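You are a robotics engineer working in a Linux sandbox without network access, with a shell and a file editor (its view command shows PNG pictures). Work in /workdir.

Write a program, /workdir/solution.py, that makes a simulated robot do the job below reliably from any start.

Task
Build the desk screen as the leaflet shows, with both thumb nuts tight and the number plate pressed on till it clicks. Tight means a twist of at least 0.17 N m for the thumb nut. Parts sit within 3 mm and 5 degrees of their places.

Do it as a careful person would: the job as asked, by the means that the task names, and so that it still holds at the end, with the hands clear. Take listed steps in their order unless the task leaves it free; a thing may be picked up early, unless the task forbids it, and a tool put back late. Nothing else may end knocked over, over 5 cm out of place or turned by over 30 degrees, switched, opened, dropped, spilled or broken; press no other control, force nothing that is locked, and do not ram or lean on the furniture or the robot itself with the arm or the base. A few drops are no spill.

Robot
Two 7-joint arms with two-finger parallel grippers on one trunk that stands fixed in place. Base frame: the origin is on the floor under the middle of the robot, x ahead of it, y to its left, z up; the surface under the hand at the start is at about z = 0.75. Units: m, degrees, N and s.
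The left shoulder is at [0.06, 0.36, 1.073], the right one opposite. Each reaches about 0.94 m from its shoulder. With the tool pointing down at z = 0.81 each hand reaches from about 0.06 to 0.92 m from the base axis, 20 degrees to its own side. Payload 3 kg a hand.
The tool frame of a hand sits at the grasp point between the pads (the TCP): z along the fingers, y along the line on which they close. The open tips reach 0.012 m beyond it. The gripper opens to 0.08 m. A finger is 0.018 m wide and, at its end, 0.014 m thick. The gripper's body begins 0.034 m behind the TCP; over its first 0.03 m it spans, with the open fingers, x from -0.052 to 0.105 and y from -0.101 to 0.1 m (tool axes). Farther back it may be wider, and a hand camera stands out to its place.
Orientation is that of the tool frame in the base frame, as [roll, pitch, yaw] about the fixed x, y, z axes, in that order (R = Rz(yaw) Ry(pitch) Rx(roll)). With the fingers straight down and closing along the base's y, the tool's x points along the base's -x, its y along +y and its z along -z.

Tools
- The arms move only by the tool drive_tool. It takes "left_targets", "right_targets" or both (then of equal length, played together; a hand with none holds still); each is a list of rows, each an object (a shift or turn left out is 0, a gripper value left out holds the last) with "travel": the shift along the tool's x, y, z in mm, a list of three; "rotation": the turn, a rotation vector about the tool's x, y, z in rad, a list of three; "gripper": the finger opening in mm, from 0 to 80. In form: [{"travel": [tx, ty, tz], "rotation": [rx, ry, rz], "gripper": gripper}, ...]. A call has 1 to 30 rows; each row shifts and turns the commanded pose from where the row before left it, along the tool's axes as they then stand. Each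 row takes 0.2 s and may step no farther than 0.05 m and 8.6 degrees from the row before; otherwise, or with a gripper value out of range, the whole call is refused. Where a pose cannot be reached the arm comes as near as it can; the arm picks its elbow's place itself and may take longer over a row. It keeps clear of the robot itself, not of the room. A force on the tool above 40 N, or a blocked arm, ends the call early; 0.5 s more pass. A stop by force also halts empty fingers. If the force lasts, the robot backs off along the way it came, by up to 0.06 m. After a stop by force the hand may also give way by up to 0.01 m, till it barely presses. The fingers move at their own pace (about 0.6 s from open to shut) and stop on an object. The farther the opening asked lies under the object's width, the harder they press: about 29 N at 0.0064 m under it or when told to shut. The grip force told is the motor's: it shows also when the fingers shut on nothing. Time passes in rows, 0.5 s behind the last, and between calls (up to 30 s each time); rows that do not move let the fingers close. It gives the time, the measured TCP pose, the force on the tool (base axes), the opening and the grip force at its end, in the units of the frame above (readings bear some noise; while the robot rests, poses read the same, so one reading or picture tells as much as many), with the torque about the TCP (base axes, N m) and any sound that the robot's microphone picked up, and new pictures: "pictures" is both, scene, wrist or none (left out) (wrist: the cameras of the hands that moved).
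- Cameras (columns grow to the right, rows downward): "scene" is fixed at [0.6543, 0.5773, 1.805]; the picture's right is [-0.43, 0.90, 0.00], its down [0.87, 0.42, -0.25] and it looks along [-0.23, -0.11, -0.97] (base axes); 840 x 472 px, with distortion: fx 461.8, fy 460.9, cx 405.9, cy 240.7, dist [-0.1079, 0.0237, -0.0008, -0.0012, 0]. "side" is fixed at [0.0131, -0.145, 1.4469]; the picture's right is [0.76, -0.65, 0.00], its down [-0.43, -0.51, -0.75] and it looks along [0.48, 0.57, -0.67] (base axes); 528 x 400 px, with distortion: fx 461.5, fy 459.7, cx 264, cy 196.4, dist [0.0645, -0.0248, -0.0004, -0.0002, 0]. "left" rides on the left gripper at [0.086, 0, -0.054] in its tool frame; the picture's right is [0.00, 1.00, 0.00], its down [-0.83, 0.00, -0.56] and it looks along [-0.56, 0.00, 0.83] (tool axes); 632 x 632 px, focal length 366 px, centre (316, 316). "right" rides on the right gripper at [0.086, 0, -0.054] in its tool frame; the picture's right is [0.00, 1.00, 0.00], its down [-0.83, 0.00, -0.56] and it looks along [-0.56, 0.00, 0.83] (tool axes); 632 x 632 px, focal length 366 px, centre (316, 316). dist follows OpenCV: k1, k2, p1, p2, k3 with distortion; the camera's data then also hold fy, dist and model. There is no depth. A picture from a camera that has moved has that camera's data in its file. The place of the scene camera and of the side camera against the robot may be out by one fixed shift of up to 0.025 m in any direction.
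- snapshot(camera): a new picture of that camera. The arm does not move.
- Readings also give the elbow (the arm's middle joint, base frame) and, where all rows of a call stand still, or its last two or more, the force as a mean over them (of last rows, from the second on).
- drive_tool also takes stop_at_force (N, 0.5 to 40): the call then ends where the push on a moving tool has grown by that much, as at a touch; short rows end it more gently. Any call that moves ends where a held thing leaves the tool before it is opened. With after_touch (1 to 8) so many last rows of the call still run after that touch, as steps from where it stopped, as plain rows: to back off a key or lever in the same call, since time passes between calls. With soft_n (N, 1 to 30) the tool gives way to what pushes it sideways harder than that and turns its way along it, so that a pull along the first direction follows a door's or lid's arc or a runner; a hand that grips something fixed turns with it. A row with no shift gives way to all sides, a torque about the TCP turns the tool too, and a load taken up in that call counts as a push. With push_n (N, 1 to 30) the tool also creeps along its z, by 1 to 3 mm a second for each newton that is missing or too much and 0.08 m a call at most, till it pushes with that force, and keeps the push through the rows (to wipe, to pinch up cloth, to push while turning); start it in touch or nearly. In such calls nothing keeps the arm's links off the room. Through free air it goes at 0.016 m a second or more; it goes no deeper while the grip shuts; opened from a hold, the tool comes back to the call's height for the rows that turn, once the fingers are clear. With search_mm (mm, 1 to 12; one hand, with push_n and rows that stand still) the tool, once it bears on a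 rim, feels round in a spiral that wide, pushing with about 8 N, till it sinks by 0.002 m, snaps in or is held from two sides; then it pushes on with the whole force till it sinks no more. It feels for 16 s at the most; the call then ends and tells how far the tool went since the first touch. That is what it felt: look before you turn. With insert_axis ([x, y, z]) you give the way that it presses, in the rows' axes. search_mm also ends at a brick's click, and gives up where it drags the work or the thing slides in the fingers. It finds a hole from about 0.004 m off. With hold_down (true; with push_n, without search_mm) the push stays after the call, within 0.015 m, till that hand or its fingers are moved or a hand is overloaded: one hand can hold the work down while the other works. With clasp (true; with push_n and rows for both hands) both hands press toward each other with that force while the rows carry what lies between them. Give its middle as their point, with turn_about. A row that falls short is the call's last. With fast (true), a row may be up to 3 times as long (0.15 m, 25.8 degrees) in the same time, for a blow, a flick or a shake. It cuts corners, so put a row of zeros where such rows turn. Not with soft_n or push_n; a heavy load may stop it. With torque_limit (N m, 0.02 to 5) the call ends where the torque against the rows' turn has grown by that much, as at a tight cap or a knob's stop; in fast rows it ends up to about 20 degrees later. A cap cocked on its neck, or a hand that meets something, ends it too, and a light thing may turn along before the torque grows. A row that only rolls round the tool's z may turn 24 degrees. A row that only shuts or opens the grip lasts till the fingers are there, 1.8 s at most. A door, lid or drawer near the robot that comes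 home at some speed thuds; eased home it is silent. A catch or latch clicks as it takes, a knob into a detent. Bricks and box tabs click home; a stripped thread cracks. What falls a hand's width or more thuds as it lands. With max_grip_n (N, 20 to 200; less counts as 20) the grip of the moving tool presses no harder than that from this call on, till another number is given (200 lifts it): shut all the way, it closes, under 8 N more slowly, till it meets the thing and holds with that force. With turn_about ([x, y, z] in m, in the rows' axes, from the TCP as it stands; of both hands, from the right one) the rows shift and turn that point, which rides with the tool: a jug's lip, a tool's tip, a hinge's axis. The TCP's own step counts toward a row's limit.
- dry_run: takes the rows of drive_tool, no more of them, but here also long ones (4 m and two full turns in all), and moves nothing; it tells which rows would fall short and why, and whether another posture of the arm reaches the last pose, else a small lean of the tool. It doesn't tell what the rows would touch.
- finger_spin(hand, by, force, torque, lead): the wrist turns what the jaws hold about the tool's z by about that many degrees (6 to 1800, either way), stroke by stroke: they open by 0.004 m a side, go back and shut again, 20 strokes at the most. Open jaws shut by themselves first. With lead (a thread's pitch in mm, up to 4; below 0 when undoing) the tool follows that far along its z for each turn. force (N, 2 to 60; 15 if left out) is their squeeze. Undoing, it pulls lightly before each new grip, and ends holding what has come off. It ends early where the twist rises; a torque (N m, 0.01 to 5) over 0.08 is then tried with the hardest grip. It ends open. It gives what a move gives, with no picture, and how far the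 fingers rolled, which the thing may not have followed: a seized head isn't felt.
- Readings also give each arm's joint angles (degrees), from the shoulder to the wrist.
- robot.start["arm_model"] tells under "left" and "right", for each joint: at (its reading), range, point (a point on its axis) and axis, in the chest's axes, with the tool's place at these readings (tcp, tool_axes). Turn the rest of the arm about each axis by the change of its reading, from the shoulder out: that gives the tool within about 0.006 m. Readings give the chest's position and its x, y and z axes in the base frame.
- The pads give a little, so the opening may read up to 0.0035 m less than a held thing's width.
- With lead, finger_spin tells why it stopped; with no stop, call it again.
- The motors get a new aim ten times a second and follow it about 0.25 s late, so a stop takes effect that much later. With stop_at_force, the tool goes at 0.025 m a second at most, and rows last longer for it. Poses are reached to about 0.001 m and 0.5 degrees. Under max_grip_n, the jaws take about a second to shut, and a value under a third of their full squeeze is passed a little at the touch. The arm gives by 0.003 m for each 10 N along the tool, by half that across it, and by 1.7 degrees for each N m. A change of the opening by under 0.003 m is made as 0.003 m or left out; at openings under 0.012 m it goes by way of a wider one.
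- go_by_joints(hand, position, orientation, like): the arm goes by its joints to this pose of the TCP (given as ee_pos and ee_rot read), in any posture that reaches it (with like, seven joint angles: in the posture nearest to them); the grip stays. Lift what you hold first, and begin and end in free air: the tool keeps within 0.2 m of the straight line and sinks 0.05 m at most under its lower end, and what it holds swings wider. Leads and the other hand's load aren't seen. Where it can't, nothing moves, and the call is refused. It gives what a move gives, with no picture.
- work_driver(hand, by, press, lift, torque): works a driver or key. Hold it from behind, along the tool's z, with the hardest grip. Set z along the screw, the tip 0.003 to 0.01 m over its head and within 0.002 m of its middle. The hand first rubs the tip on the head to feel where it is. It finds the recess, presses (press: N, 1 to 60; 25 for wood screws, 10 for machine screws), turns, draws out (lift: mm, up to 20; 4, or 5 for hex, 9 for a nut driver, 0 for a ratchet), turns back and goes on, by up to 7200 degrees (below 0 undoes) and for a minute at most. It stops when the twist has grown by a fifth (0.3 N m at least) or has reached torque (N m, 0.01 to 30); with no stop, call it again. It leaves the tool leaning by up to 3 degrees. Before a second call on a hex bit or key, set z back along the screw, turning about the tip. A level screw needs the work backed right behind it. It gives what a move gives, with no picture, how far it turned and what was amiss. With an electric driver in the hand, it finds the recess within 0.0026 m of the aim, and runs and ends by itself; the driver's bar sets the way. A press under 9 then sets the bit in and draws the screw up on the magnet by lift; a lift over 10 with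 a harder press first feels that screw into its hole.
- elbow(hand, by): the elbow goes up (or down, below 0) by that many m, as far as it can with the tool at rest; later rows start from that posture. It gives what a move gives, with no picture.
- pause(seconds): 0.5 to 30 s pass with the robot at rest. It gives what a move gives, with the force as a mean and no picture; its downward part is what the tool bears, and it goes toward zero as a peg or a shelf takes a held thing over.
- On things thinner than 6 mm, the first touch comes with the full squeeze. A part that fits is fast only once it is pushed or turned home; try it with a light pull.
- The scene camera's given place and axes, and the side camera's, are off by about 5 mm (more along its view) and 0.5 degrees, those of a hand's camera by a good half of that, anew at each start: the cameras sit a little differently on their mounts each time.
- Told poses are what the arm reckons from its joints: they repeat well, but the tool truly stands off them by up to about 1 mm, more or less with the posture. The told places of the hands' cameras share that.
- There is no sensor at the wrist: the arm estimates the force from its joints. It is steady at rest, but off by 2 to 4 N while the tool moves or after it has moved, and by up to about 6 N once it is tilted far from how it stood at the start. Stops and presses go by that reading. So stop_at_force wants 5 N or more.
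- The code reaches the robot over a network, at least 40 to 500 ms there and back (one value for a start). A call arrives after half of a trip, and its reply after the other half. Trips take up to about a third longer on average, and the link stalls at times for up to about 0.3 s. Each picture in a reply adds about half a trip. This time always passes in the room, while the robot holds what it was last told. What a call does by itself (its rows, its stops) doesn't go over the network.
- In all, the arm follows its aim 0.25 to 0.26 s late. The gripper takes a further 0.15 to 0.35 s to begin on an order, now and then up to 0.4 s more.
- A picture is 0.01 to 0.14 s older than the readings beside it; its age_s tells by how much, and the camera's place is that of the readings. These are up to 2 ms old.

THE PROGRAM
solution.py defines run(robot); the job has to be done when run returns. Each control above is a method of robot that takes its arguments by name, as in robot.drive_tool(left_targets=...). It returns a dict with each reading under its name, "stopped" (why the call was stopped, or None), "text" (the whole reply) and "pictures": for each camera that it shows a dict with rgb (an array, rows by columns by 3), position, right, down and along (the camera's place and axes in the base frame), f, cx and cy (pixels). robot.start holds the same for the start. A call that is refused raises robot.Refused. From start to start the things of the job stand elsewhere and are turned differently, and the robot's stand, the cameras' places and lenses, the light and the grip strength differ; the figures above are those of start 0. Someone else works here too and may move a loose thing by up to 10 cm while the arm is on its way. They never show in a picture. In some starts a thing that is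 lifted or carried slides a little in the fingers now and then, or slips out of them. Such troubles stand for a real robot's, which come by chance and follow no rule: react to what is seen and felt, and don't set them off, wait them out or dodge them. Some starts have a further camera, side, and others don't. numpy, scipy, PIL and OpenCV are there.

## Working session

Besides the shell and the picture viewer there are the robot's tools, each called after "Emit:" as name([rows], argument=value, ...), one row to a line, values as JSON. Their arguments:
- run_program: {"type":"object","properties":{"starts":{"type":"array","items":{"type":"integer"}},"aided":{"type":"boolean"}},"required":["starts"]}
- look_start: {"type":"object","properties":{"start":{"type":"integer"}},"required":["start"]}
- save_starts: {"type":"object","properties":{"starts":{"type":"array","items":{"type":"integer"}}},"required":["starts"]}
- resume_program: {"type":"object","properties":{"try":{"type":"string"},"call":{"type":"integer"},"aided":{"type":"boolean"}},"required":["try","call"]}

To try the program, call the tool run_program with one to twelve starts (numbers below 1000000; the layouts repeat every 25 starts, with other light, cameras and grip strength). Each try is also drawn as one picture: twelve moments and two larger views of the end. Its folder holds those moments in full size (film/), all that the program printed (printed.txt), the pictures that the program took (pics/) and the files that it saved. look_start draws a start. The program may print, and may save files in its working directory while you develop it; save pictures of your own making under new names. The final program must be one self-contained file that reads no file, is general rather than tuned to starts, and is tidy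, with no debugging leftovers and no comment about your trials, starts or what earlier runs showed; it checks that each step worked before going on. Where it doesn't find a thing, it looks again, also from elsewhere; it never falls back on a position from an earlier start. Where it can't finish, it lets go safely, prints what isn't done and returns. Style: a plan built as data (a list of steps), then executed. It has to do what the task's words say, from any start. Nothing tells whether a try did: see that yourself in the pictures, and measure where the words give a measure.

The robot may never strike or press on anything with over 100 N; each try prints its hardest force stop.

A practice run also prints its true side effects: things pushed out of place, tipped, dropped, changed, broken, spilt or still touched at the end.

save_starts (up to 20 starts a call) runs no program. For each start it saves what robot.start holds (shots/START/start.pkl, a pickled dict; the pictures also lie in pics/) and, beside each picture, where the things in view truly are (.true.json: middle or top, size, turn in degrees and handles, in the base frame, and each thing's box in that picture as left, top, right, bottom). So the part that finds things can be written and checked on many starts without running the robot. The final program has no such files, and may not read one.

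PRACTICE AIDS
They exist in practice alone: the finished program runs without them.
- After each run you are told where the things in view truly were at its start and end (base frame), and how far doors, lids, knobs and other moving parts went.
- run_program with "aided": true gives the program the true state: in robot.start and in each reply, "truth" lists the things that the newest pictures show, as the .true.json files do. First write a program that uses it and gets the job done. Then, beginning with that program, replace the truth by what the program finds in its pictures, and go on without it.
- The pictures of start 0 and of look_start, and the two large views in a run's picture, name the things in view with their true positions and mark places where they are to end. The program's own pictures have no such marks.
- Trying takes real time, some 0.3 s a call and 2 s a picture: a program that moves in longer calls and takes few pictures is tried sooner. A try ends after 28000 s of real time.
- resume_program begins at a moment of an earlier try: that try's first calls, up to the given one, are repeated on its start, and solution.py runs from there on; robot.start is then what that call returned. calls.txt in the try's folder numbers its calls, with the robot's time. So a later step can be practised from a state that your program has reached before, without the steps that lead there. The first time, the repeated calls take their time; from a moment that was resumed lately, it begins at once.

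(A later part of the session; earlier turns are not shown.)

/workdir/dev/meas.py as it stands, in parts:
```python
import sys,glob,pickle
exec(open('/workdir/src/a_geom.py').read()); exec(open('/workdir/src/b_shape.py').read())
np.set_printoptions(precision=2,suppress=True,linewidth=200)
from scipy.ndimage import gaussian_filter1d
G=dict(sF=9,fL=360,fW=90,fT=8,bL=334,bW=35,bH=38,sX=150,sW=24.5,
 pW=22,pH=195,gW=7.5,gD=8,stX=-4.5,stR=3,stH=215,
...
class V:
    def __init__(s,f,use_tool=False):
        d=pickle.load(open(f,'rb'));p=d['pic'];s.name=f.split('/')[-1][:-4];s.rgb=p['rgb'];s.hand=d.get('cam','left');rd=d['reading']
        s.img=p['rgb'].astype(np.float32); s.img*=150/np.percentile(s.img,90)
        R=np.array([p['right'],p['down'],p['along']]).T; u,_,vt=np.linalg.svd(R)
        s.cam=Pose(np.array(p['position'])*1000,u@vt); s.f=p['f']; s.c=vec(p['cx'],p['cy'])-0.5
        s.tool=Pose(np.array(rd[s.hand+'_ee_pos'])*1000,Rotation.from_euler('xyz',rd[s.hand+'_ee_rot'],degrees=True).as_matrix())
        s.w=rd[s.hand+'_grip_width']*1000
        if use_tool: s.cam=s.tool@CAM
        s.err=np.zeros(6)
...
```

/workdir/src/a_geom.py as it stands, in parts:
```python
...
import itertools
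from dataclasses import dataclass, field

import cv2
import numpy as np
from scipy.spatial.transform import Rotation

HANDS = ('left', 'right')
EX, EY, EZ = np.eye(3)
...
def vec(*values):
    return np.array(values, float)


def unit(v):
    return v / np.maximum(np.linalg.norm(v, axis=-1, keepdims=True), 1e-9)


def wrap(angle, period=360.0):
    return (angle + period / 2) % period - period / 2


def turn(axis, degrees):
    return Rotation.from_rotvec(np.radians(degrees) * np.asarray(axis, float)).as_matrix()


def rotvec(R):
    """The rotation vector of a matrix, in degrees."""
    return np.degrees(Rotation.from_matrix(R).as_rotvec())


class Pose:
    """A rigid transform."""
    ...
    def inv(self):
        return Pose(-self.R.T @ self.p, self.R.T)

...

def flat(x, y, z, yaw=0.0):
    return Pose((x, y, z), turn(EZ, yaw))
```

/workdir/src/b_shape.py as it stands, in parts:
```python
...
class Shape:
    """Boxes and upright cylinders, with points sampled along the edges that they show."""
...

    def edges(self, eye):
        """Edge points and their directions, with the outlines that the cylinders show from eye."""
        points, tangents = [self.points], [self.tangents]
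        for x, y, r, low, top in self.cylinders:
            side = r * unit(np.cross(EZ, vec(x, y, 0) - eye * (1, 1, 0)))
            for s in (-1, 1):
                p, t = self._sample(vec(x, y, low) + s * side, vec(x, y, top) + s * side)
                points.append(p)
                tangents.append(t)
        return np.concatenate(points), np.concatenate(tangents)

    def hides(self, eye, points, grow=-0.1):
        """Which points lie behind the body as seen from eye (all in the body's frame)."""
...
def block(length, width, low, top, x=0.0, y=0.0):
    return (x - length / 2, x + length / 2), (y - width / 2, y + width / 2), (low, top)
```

```bash
cd /workdir; python3 - <<'E'
s=open('src/b_shape.py').read()
s=s.replace('''    def edges(self, eye):''','''    def distance(self, points):
        """How near the nearest of the points comes to the body."""
        solids = [*self.boxes, *(np.array(block(2 * r, 2 * r, low, top, x, y)) for x, y, r, low, top in self.cylinders)]
        return min(np.linalg.norm(points - np.clip(points, b[:, 0], b[:, 1]), axis=1).min() for b in solids)

    @cached_property
    def ball(self):
        """The middle and radius of a ball round the body."""
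        middle = (self.points.min(0) + self.points.max(0)) / 2
        return middle, np.linalg.norm(self.points - middle, axis=1).max()

    def edges(self, eye):''')
s+='''

def gap(a, pose_a, b, pose_b, far=60.0):
    """The distance between two shapes, or far if it is more."""
    if np.linalg.norm(pose_a(a.ball[0]) - pose_b(b.ball[0])) > a.ball[1] + b.ball[1] + far:
        return far
    a_in_b = pose_b.inv @ pose_a
    return min(far, b.distance(a_in_b(a.points)), a.distance(a_in_b.inv(b.points)))
'''
open('src/b_shape.py','w').write(s)
s=open('src/a_geom.py').read()
s=s.replace("from dataclasses import dataclass, field\n","from dataclasses import dataclass\nfrom functools import cached_property, lru_cache\n").replace("from scipy.spatial","from scipy.ndimage import gaussian_filter1d\nfrom scipy.spatial")
s=s.replace('''

def flat(''','''
    def stepped(self, step, pivot=(0, 0, 0)):
        """Shifted by step[:3] and turned by step[3:] about a point of its own, along its own axes."""
        return self @ Pose(pivot) @ Pose(step[:3], turn(step[3:], 1)) @ Pose(pivot).inv

    def step_from(self, other, pivot=(0, 0, 0)):
        """The step of other that leads to this pose."""
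        change = (other @ Pose(pivot)).inv @ self @ Pose(pivot)
        return np.r_[change.p, rotvec(change.R)]


def flat(''')
open('src/a_geom.py','w').write(s)
E
cat > src/c_kit.py <<'E'


# ---------------------------------------------------------------- the kit (origins at the middle of the underside)

TABLE = 750.0
BOARD_TOP = 22.0
SOCKET_X, SOCKET_FLOOR, BEAM_TOP = 150.0, 8.0, 38.0
POST_TOP, STUD_TOP, STUD_X = 196.0, 215.0, -4.0
BOTH = (-1, 1)

FOOT = Shape([block(359, 90, 0, 7.7), block(276.7, 35.9, 1, 37.1),
              *(block(7.35, 35.9, 1, 37.1, x=s * 165.325) for s in BOTH),
              *(block(337.9, 6.3, 1, 37.1, y=s * 14.8) for s in BOTH),
              *(block(23.3, 6.3, 1, 37.1, x=s * SOCKET_X, y=t * 14.8) for s in BOTH for t in BOTH)])
POST = Shape([block(14.4, 21.7, 0, 195.5, x=-3.65), *(block(10.85, 7.35, 0, 195.5, 5.425, s * 7.175) for s in BOTH)],
             [(STUD_X, 0, 2.85, 195.5, 213.8)], spacing=2.5)
PIN_BOARD = Shape([block(291, 5.6, 0, 99.9), block(273.2, 10.8, 7, 93)])
JOINING_RAIL = Shape([*(block(275.9, 2.6, 0, 19.4, y=s * 5.25) for s in BOTH), block(275.9, 8.5, 6, 14),
                      block(291, 6.1, 6, 14)], spacing=2.5)
PANE = Shape([block(291.2, 5.9, 0, 58.8)], spacing=2.5)
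TOP_RAIL = Shape([block(334, 22.4, 0, 10)], rings=[(s * x, 0, 10, r) for s in BOTH for x, r in ((154, 3.1), (30, 1.7))])
NUT = Shape(cylinders=[(0, 0, 12.05, 3.9, 14.7)], rings=[(0, 0, 14.7, 2.9), (0, 0, 3.9, 12.05)])
PLATE = Shape([block(109.3, 5.2, 1, 46.4), block(109.3, 12, 0, 7.1)], spacing=2.5)
FITTINGS_BOARD = Shape([block(329.7, 160, 0, 21.5)], spacing=6)
PANEL_STAND = Shape([block(320, 160, 0, 21.5)], spacing=6)


@dataclass(eq=False)
class Part:
    """A thing on the table. Its pose is in the base frame, or in the tool frame while an arm holds it."""
    name: str
    shape: Shape
    board: str = None       # the board that it comes on
    home: Pose = None       # its place on that board
    grasp: float = 0.0      # height of the TCP over its underside
    width: float = 0.0      # its width between the pads
    lean: float = 0.03      # how far from upright it may stand
    pose: Pose = None
    floor: float = TABLE    # height of its underside while it stands
    holder: object = None
    fitted: bool = False


def new_kit():
    fittings, stand = 'fittings board', 'panel stand'
    parts = [
        Part('foot', FOOT, grasp=25, width=36),
        Part(fittings, FITTINGS_BOARD),
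        Part(stand, PANEL_STAND),
        Part('inner post', POST, fittings, flat(30, 45, 4, -90), 186, 22, lean=0.3),
        Part('outer post', POST, fittings, flat(110, 45, 4), 186, 22, lean=0.3),
        Part('pin board', PIN_BOARD, stand, flat(0, 50, 4), 84, 12, lean=0.3),
        Part('joining rail', JOINING_RAIL, stand, flat(0, -55, BOARD_TOP), 15, 13),
        Part('frosted pane', PANE, stand, flat(0, -5, 8), 48, 6, lean=0.3),
        Part('top rail', TOP_RAIL, fittings, flat(0, -55, BOARD_TOP), 13.5, 22),
        Part('outer thumb nut', NUT, fittings, flat(70, -8, BOARD_TOP), 14, 24),
        Part('inner thumb nut', NUT, fittings, flat(-20, -8, BOARD_TOP), 14, 24),
        Part('number plate', PLATE, fittings, flat(-85, 45, BOARD_TOP), 21, 5, lean=0.3),
    ]
    return {part.name: part for part in parts}


# ---------------------------------------------------------------- the hand (tool frame)

DOWN = Pose(R=np.diag([-1.0, 1.0, -1.0]))
CAMERA = Pose((86.3, 0, -54.15), turn(EY, -34.23) @ turn(EZ, 90))


@lru_cache(maxsize=None)
def hand_shape(opening):
    """The room that the gripper and its camera take."""
    fingers = [box for s in BOTH for box in (block(18, 14, -6, 12, y=s * (opening / 2 + 7)),
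                                             block(21, 22, -34, -6, y=s * (opening / 2 + 16)))]
    return Shape([*fingers, block(48, 202, -64, -34), block(86, 120, -64, -36, x=-9),
                  block(86, 204, -200, -64, x=-9), block(75, 44, -100, -36, x=68)], spacing=12)


@lru_cache(maxsize=None)
def hand_blind(opening):
    """What of the gripper stands in its own camera's view."""
    fingers = [box for s in BOTH for box in (block(19, 16, -8, 12, y=s * (opening / 2 + 7.5)),
                                             block(24, 28, -50, -8, y=s * (opening / 2 + 16)))]
    return Shape([*fingers, block(80, 200, -64, -37, x=-8)], drawn=0)


def pad_outline(opening):
    """The clear edges of the dark finger pads."""
    lines = []
    for s in BOTH:
        y = [s * (opening / 2 + depth) for depth in (1, 2, 7, 8, 9.42, 9.26)]
        lines += [((-8.04, y[0], -5.66), (-8.04, y[2], -5.66)), ((8.71, y[1], 9.65), (8.71, y[3], 9.65)),
                  ((8.71, y[4], -5), (8.71, y[5], 10)), ((-8, y[3], -5.66), (8, y[3], -5.66))]
    return Shape(lines=lines, spacing=1.0)
E
cat > src/d_vision.py <<'E'


# ---------------------------------------------------------------- seeing

class View:
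    """A picture with the place that it was taken from."""

    def __init__(self, picture, arm=None, tools=None, opening=0.0):
        self.arm, self.tools, self.opening = arm, tools, opening
        self.focal = vec(picture['f'], picture.get('fy', picture['f']))
        self.centre = vec(picture['cx'], picture['cy']) - 0.5
        image = np.ascontiguousarray(picture['rgb'][..., :3])
        if picture.get('dist') is not None:
            lens = np.array([[self.focal[0], 0, self.centre[0]], [0, self.focal[1], self.centre[1]], [0, 0, 1]])
            image = cv2.undistort(image, lens, np.array(picture['dist'], float))
        self.image = image.astype(np.float32) * np.float32(150 / max(np.percentile(image, 90), 1))
        axes = np.array([picture['right'], picture['down'], picture['along']], float).T
        self.told = Pose(1000 * np.array(picture['position']), Rotation.from_matrix(axes).as_matrix())
        self.error = np.zeros(6)
        rows, columns = np.mgrid[20:image.shape[0] - 20:25, 20:image.shape[1] - 20:25]
        spots = np.c_[columns.ravel(), rows.ravel()]
        self.grain = max(0.5, np.percentile(self.contrast(spots, np.tile((1.0, 0), (len(spots), 1)), 2)[1], 40))

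    def camera(self, riding=False):
        """The camera's pose; riding: as it stands to things in the hand."""
        if self.arm is None:
            return self.told
        camera = self.tools[self.arm.hand] @ self.arm.mount
        return camera if riding else camera.stepped(self.error)

    def place_of(self, part):
        return self.tools[part.holder.hand] @ part.pose if part.holder else part.pose

    def pixels(self, local):
        return local[:, :2] / np.maximum(local[:, 2:], 1e-3) * self.focal + self.centre

    def inside(self, local, border=6):
        uv, (height, width) = self.pixels(local), self.image.shape[:2]
        return (local[:, 2] > 20) & (uv > border).all(1) & (uv < (width - border, height - border)).all(1)

    def contrast(self, pixels, normals, reach):
        """The picture's gradient across each edge point, at offsets of up to reach pixels."""
        offsets = np.arange(-reach - 3, reach + 3.01, 0.5)
        along = normals[:, ::-1] * (-1, 1)
        profile = 0
        for k in (-1.5, 0, 1.5):
            at = (pixels[:, None] + k * along[:, None] + offsets[None, :, None] * normals[:, None]).astype(np.float32)
            profile = profile + cv2.remap(self.image, at, None, cv2.INTER_CUBIC, borderMode=cv2.BORDER_REPLICATE) / 3
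        slope = gaussian_filter1d(profile, 1.2, axis=1, order=1)
        return offsets[4:-4], 2 * np.sqrt((slope ** 2).mean(2))[:, 4:-4]

    def clearness(self, contrast):
        """From 0 for the picture's grain to 1 for a plain edge."""
        return np.clip((contrast / self.grain - 2) / 4, 0, 1)

    @cached_property
    def wood(self):
        """From 0 to 1: how much each pixel has the colour of the boards."""
        smooth = cv2.GaussianBlur(self.image, (0, 0), 1.0) + 6
        redness = np.log(smooth[..., 0] / smooth[..., 1])
        lit = smooth[..., 1] > 60
        return np.clip((redness - np.median(redness[lit]) - 0.09) / 0.08, 0, 1)

    def plan(self, image, corner, size, scale, height):
        """An image of this view drawn as a map of the level plane at that height, and where it is known."""
        rows, columns = np.mgrid[:size[1], :size[0]]
        ground = np.c_[corner[0] + scale * columns.ravel(), corner[1] + scale * rows.ravel(), np.full(rows.size, height)]
        local = self.camera().inv(ground)
        known = self.inside(local)
        if self.arm:
            mount = self.arm.mount
            known[known] = ~hand_blind(round(self.opening)).hides(mount.p, mount(local[known]), grow=1.5)
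        at = np.clip(self.pixels(local), -10, 5000).reshape(size[1], size[0], 2).astype(np.float32)
        return cv2.remap(image, at, None, cv2.INTER_LINEAR), known.reshape(size[1], size[0])


class Outline:
    """The edge points of a part that a view should show, and how they move in it with the poses."""

    def __init__(self, view, part, others):
        self.view, self.part = view, part
        self.riding = part.holder is not None and part.holder is view.arm
        camera, pose = view.camera(self.riding), view.place_of(part)
        in_camera = camera.inv @ pose
        points, tangents = part.shape.edges(in_camera.inv.p)
        local = in_camera(points)
        keep = view.inside(local)
        for other in {part, *others}:
            if keep.any() and other.pose is not None:
                to_other = view.place_of(other).inv @ camera
                keep[keep] = ~other.shape.hides(to_other.p, to_other(local[keep]), -0.1 if other is part else 0.3)
        if view.arm and part.name != 'pads':
            mount = view.arm.mount
            keep[keep] = ~hand_blind(round(view.opening)).hides(mount.p, mount(local[keep]), grow=0.8)
        run = view.pixels(in_camera(points + 0.1 * tangents)) - view.pixels(local)
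        keep &= np.linalg.norm(run, axis=1) > 0.025 * view.focal[0] / np.maximum(local[:, 2], 1)
        self.points, self.local = points[keep], local[keep]
        self.pixels, self.normals = view.pixels(self.local), unit(run[keep])[:, ::-1] * (-1, 1)
        depth, across = self.local[:, 2:], self.normals * view.focal
        slope = np.c_[across / depth, -(across * self.local[:, :2]).sum(1, keepdims=True) / depth ** 2]
        own = slope @ in_camera.R
        self.by_part = np.c_[own, np.radians(np.cross(self.points - pivot_of(part), own))]
        self.by_camera = -np.c_[slope, np.radians(np.cross(self.local, slope))]

    def __len__(self):
        return len(self.points)

    def match(self, reach):
        """For each point the offset of the nearest edge in the picture, and how clear that edge is."""
        offsets, contrast = self.view.contrast(self.pixels, self.normals, reach)
        mid, before, after = contrast[:, 1:-1], contrast[:, :-2], contrast[:, 2:]
        liking = np.minimum(mid, 12 * self.view.grain) * np.exp(-0.5 * (offsets[1:-1] / (0.6 * reach)) ** 2)
        liking[(mid <= before) | (mid < after)] = 0
        best = np.arange(len(self)), liking.argmax(1)
        a, b, c = before[best], mid[best], after[best]
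        offset = offsets[1:-1][best[1]] + np.clip(0.25 * (a - c) / np.minimum(a - 2 * b + c, -1e-6), -0.5, 0.5)
        return offset, self.view.clearness(b) * (liking[best] > 0)


def pivot_of(part):
    """The point of a part that it turns about: where it is held, else where it stands."""
    return part.pose.inv.p if part.holder else np.zeros(3)


def outlines(views, part, others):
    return [o for o in (Outline(view, part, others) for view in views) if len(o) >= 4]


def expectation(part):
    """The pose that a part's support or the pads give it, and how firmly (mm and degrees, along its own axes)."""
    if part.holder:
        return part.pose, vec(4, 0.4, 4, 0.5, 4, 0.5)
    return flat(*part.pose.p[:2], part.floor, part.pose.yaw), vec(5, 5, 0.6, part.lean, min(part.lean, 0.3), 5)


def slide(views, part, others, span):
    """Tries all steps of the part within span (mm and degrees) and takes the one that lies best on the edges."""
    seen = outlines(views, part, others)
    if not seen:
        return
    slopes = np.concatenate([o.by_part for o in seen])
    sharpness = np.percentile(np.abs(slopes), 90, axis=0)
    counts = np.minimum(np.ceil(np.array(span) * sharpness / 1.2), 14).astype(int)
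    steps = np.array(list(itertools.product(*(np.linspace(-s, s, 2 * n + 1) * (n > 0) for s, n in zip(span, counts)))))
    score = -0.02 * len(slopes) * ((steps / np.maximum(span, 1e-6)) ** 2).sum(1)
    for o in seen:
        shifts = steps @ o.by_part.T
        reach = int(min(np.abs(shifts).max() + 2, 60))
        offsets, contrast = o.view.contrast(o.pixels, o.normals, reach)
        fit = gaussian_filter1d(np.tanh(contrast / (10 * o.view.grain)), 1.0, axis=1)
        index = np.clip(np.rint((shifts - offsets[0]) * 2).astype(int), 0, len(offsets) - 1)
        score += fit[np.arange(len(o)), index] @ rarity(o.by_part, slopes)
    part.pose = part.pose.stepped(steps[score.argmax()], pivot_of(part))


def rarity(slopes, among):
    """Weights that let the few edges across a long part count beside the many along it."""
    share = unit(among[:, :3]) ** 2
    return unit(slopes[:, :3]) ** 2 @ (1 / np.sqrt(3 * share.mean(0) + 0.05))


def refine(views, parts, others, reaches=(3, 2.5, 2, 1.5), calibrate=None):
    """Least squares of the parts' poses on the edges; with calibrate, of that arm's camera mount too."""
    priors = [(p.pose, np.full(6, 1e-3)) if p.name == 'pads' else expectation(p) for p in parts]
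    size = 6 * (len(parts) + len(views) + 1)
    for reach in reaches:
        normal, pull = np.zeros((size, size)), np.zeros(size)
        for (i, part), (j, view) in itertools.product(enumerate(parts), enumerate(views, len(parts))):
            o = Outline(view, part, others)
            if len(o) < 4:
                continue
            offset, clear = o.match(reach)
            weight = 2.0 * clear / (1 + (offset / (0.3 * reach)) ** 2)
            slopes = np.zeros((len(o), size))
            slopes[:, 6 * i:6 * i + 6] = o.by_part
            slopes[:, 6 * j:6 * j + 6] = 0 if o.riding else o.by_camera
            slopes[:, -6:] = o.by_camera if calibrate else 0
            normal += slopes.T @ (slopes * weight[:, None])
            pull += slopes.T @ (weight * offset)
        now = [*(p.pose.step_from(mean, pivot_of(p)) for p, (mean, _) in zip(parts, priors)),
               *(view.error for view in views), calibrate.mount.step_from(CAMERA) if calibrate else np.zeros(6)]
        spread = [*(s for _, s in priors), *[np.repeat((0.15, 0.03), 3)] * len(views), np.repeat((3.0, 0.35), 3)]
        firmness = np.concatenate(spread) ** -2.0
        steps = np.linalg.solve(normal + np.diag(firmness), pull - firmness * np.concatenate(now)).reshape(-1, 6)
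        for part, step in zip(parts, steps):
            part.pose = part.pose.stepped(step, pivot_of(part))
        for view, step in zip(views, steps[len(parts):]):
            view.error = view.error + step
        if calibrate:
            calibrate.mount = calibrate.mount.stepped(steps[-1])
    for view in views:
        view.error = view.error * (len(views) > 1)


def support(views, part, others, axes=(0, 1)):
    """The share of the part's edges that the pictures bear out, in the worst of those directions."""
    found, wanted = np.zeros(3), np.zeros(3)
    for o in outlines(views, part, others):
        offset, clear = o.match(2.5)
        share = unit(o.by_part[:, :3]) ** 2
        found += (np.minimum(2 * clear, 1) * np.exp(-(offset / 1.1) ** 4)) @ share
        wanted += share.sum(0)
    return (found / (wanted + 1.0))[list(axes)].min()


def locate(views, part, others, span=(4, 4, 0, 0, 0, 1.5)):
    """Fits a part that lies near its believed pose, and tells how well the pictures bear that out."""
    slide(views, part, others, span)
    refine(views, [part], others)
    return support(views, part, others, (1,) if part.holder else (0, 1))


def peaks(scores, corner, scale, yaws, count, apart):
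    """The best separate places in a stack of score maps, one map a yaw: (score, x, y, yaw)."""
    best, which = scores.max(0), scores.argmax(0)
    found = []
    for _ in range(count):
        row, column = np.unravel_index(best.argmax(), best.shape)
        found.append((best[row, column], corner[0] + scale * column, corner[1] + scale * row, yaws[which[row, column]]))
        cv2.circle(best, (int(column), int(row)), int(apart / scale), -1e9, -1)
    return found


def wooden_boards(views, low, high, scale=5.0):
    """Likely places of the two boards between the corners low and high, by their colour."""
    size = np.ceil((high - low) / scale).astype(int) + 1
    wood, known = np.zeros(size[::-1], np.float32), np.zeros(size[::-1], bool)
    for view in views:
        colour, shown = view.plan(view.wood, low, size, scale, TABLE + BOARD_TOP)
        wood, known = np.maximum(wood, colour * shown), known | shown
    evidence = (wood - 0.25 * known).astype(np.float32)
    half = int(215 / scale)
    y, x = scale * np.mgrid[-half:half + 1, -half:half + 1]
    yaws, scores = np.arange(-90, 90, 3.0), []
    for a in np.radians(yaws):
        beyond = np.maximum(np.abs(x * np.cos(a) + y * np.sin(a)) - 163, np.abs(y * np.cos(a) - x * np.sin(a)) - 81)
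        mask = np.where(beyond < 0, 1.0, np.where(beyond < 25, -1.0, 0)) / (beyond < 0).sum()
        scores.append(cv2.filter2D(evidence, -1, mask.astype(np.float32), borderType=cv2.BORDER_CONSTANT))
    return [p[1:] for p in peaks(np.array(scores), low, scale, yaws, 4, 200) if p[0] > 0.04]


def likely_places(view, shape, floor, around, radius, count=4):
    """Likely places of an upright shape within radius of a point, by its edges as seen from above."""
    reach = shape.ball[1]
    scale = 2.0 if reach > 100 else 1.0
    level = (np.abs(shape.tangents[:, 2]) < 0.1) & (shape.points[:, 2] > 3)
    level &= ~shape.hides(vec(0, 0, 1e5), shape.points + 0.3 * EZ)
    points, tangents = shape.points[level], shape.tangents[level]
    weights = rarity(tangents, tangents)
    half, wide = int(reach / scale) + 2, int(radius / scale)
    corner = around[:2] - scale * (half + wide)
    yaws = [0.0] if shape is NUT else np.arange(-90, 90, min(6.0, 200 / reach * scale))
    scores = np.zeros((len(yaws), 2 * wide + 1, 2 * wide + 1), np.float32)
    heights = np.rint(points[:, 2] / 4)
    for height in np.unique(heights):
        at = heights == height
        image, known = view.plan(view.image, corner, [2 * (half + wide) + 1] * 2, scale, floor + points[at, 2].mean())
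        image = cv2.GaussianBlur(image, (0, 0), 0.7)
        doubled = ((cv2.Sobel(image, -1, 1, 0) + 1j * cv2.Sobel(image, -1, 0, 1)) ** 2).mean(2) / 64
        doubled *= cv2.erode(known.astype(np.uint8), np.ones((5, 5))) / (np.abs(doubled) + (4 * view.grain) ** 2)
        field = cv2.GaussianBlur(np.dstack([doubled.real, doubled.imag]).astype(np.float32), (0, 0), 0.8)
        for k, yaw in enumerate(yaws):
            spot = np.rint(points[at] @ turn(EZ, yaw).T / scale).astype(int) + half
            angle = 2 * (np.arctan2(tangents[at, 1], tangents[at, 0]) + np.radians(yaw))
            template = np.zeros((2 * half + 1, 2 * half + 1, 2), np.float32)
            np.add.at(template, (spot[:, 1], spot[:, 0]), -np.c_[np.cos(angle), np.sin(angle)] * weights[at, None])
            scores[k] += cv2.matchTemplate(field, template, cv2.TM_CCORR)
    return [flat(x, y, floor, yaw) for _, x, y, yaw in peaks(scores, corner + scale * half, scale, yaws, count, 12)]


def calibrate_by_pads(view):
    """Sets a hand camera's mount from where its picture shows the finger pads."""
    arm = view.arm
    pads = Part('pads', pad_outline(view.opening), pose=Pose(), holder=arm)
    for span in (9, 1.5):
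        slide([view], pads, [], (span, span, span, 0, 0, 0))
        arm.mount, pads.pose = pads.pose.inv @ arm.mount, Pose()
    refine([view], [pads], [], calibrate=arm)
    return support([view], pads, [], (1,))
E
cat > dev/t_vis.py <<'E'
import sys,glob,pickle,json,time
for f in 'a_geom b_shape c_kit d_vision'.split(): exec(open(f'/workdir/src/{f}.py').read())
np.set_printoptions(precision=2,suppress=True,linewidth=200)
class A:
    def __init__(s,h): s.hand=h; s.mount=CAMERA
def tools(d): return {h:Pose(np.array(d[h+'_ee_pos'])*1000,Rotation.from_euler('xyz',d[h+'_ee_rot'],degrees=True).as_matrix()) for h in HANDS}
for s in range(15):
    d=pickle.load(open(f'shots/{s}/start.pkl','rb')); T={}
    for f in glob.glob(f'shots/{s}/pics/*.true.json'):
        for o in json.load(open(f))['things']: T[o['name']]=o
    vs={}
    t=time.time(); out=''
    for c,p in d['pictures'].items():
        if c in HANDS:
            a=A(c); vs[c]=View(p,a,tools(d),d[c+'_grip_width']*1000); q=calibrate_by_pads(vs[c]); out+=f' {c[0]} {a.mount.step_from(CAMERA)} q{q:.2f} g{vs[c].grain:.1f}'
        else: vs[c]=View(p)
    t1=time.time()
    B=wooden_boards(list(vs.values()),vec(50,-950),vec(1200,1150))
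    err=[min([(np.round(np.hypot(b[0]-T[n]['centre'][0]*1e3,b[1]-T[n]['centre'][1]*1e3)),wrap(b[2]-T[n]['yaw']-90,180)) for b in B[:2]]) for n in('fittings board','panel stand') if n in T]
    t2=time.time()
    F=T['screen foot']; c=np.array(F['centre'])*1e3
    L=likely_places(vs['scene'],FOOT,TABLE,c+(40,-30,0),200)
    print(s,out,len(B),np.array(err).ravel(),'foot',np.array([(np.linalg.norm((l.p-c)[:2]),wrap(l.yaw-F['yaw'],180)) for l in L[:2]]).ravel().round(),f'{t1-t:.1f} {t2-t1:.1f} {time.time()-t2:.1f}')
E
python3 dev/t_vis.py
```

```text
0  r [-1.44  2.27 -5.95 -0.06  0.03 -0.06] q0.97 g0.5 l [-2.93 -0.9  -4.04 -0.15  0.06 -0.06] q0.97 g0.7 4 [14.  3. 26.  1.] foot [22.  1. 36.  1.] 0.2 0.3 1.1
1  r [-1.22  1.11  1.98 -0.03  0.04  0.23] q0.97 g0.7 l [ 1.15  0.33 -1.31 -0.19 -0.18 -0.15] q0.97 g0.5 4 [10.  5.  5.  1.] foot [230.   8. 204.   6.] 0.1 0.3 1.1
2  r [-4.63  2.21 -4.78 -0.1  -0.18  0.03] q0.97 g0.5 l [-1.37  0.84 -0.63  0.   -0.18 -0.22] q0.97 g0.5 4 [17.  1.] foot [13.  0. 24.  0.] 0.1 0.3 1.1
3  r [ 1.19 -1.43  0.76  0.16 -0.   -0.12] q0.97 g0.5 l [ 3.48  1.14 -2.07 -0.15 -0.05 -0.18] q0.97 g0.5 4 [ 4. -1. 10.  1.] foot [ 8.  0. 94.  0.] 0.2 0.6 1.2
4  r [-1.58 -0.35  6.35  0.13  0.07 -0.09] q0.97 g0.5 l [ 0.38  3.14  1.65  0.08 -0.15  0.05] q0.97 g0.5 4 [15.  0. 12. -1.] foot [16. -0.  4. -0.] 0.1 0.3 1.0
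5  r [ 3.16 -0.45 -2.86  0.06 -0.   -0.14] q0.97 g0.5 l [ 0.37  2.   -0.3   0.07  0.2  -0.01] q0.97 g1.1 4 [18. -4. 10.  1.] foot [ 9. -0.  7. -0.] 0.1 0.3 1.1
6  r [-0.66  0.52  2.73  0.06 -0.37 -0.08] q0.97 g0.5 l [ 1.12  2.11  0.9  -0.01  0.02 -0.2 ] q0.97 g0.8 4 [26.  2.  9.  1.] foot [16. -1. 27. -1.] 0.1 0.4 1.2
7  r [-1.47  3.56 -0.23 -0.12 -0.24 -0.1 ] q0.97 g0.5 l [-1.08 -2.84  0.02  0.07 -0.11 -0.32] q0.97 g0.6 4 [38. -1.  8.  0.] foot [ 3. -0. 13. -0.] 0.1 0.4 1.4
8  r [-0.44  1.31  2.    0.14  0.04  0.05] q0.97 g0.6 l [-0.19  1.68  3.65 -0.   -0.01  0.06] q0.97 g0.6 4 [35.  2.  8.  0.] foot [12.  0. 11.  4.] 0.2 0.4 1.1
9  r [-1.31 -0.44 -2.56  0.02 -0.01  0.02] q0.97 g0.5 l [-2.86  0.31  7.19 -0.05  0.04  0.08] q0.97 g0.5 4 [ 7. -4. 15.  1.] foot [14.  0. 34.  0.] 0.1 0.3 1.1
10  r [-1.35 -2.17 -1.34  0.1   0.07  0.06] q0.97 g0.7 l [-3.11  0.6   0.08  0.02  0.05  0.29] q0.97 g0.5 4 [5. 1. 8. 0.] foot [ 14.   0. 216. -26.] 0.1 0.3 1.2
11  r [ 0.38  2.2   4.84  0.19  0.06 -0.15] q0.97 g0.5 l [-3.05  2.83  1.01 -0.02 -0.06  0.16] q0.97 g0.7 4 [ 3. -1.  9.  0.] foot [ 8. -1. 18. -1.] 0.2 0.4 1.1
12  r [-1.52  2.12 -6.51  0.06 -0.14 -0.27] q0.97 g0.5 l [-1.58 -0.64  1.2  -0.07 -0.14  0.07] q0.97 g0.5 4 [ 8.  2. 10.  1.] foot [11.  1.  2.  1.] 0.1 0.3 1.1
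13  r [ 0.48  2.15 -5.42  0.05  0.06 -0.09] q0.97 g0.5 l [-1.75  1.59 -2.51  0.09  0.14  0.2 ] q0.97 g0.8 4 [ 3.  6. 12. -1.] foot [ 17.   1. 215.  86.] 0.2 0.3 1.1
14  r [1.31 0.07 1.95 0.09 0.14 0.02] q0.97 g0.5 l [ 0.01 -1.7   1.38 -0.05 -0.01 -0.28] q0.97 g0.5 4 [20. -1. 17.  2.] foot [197.  -8.  18.   1.] 0.1 0.4 1.1
```

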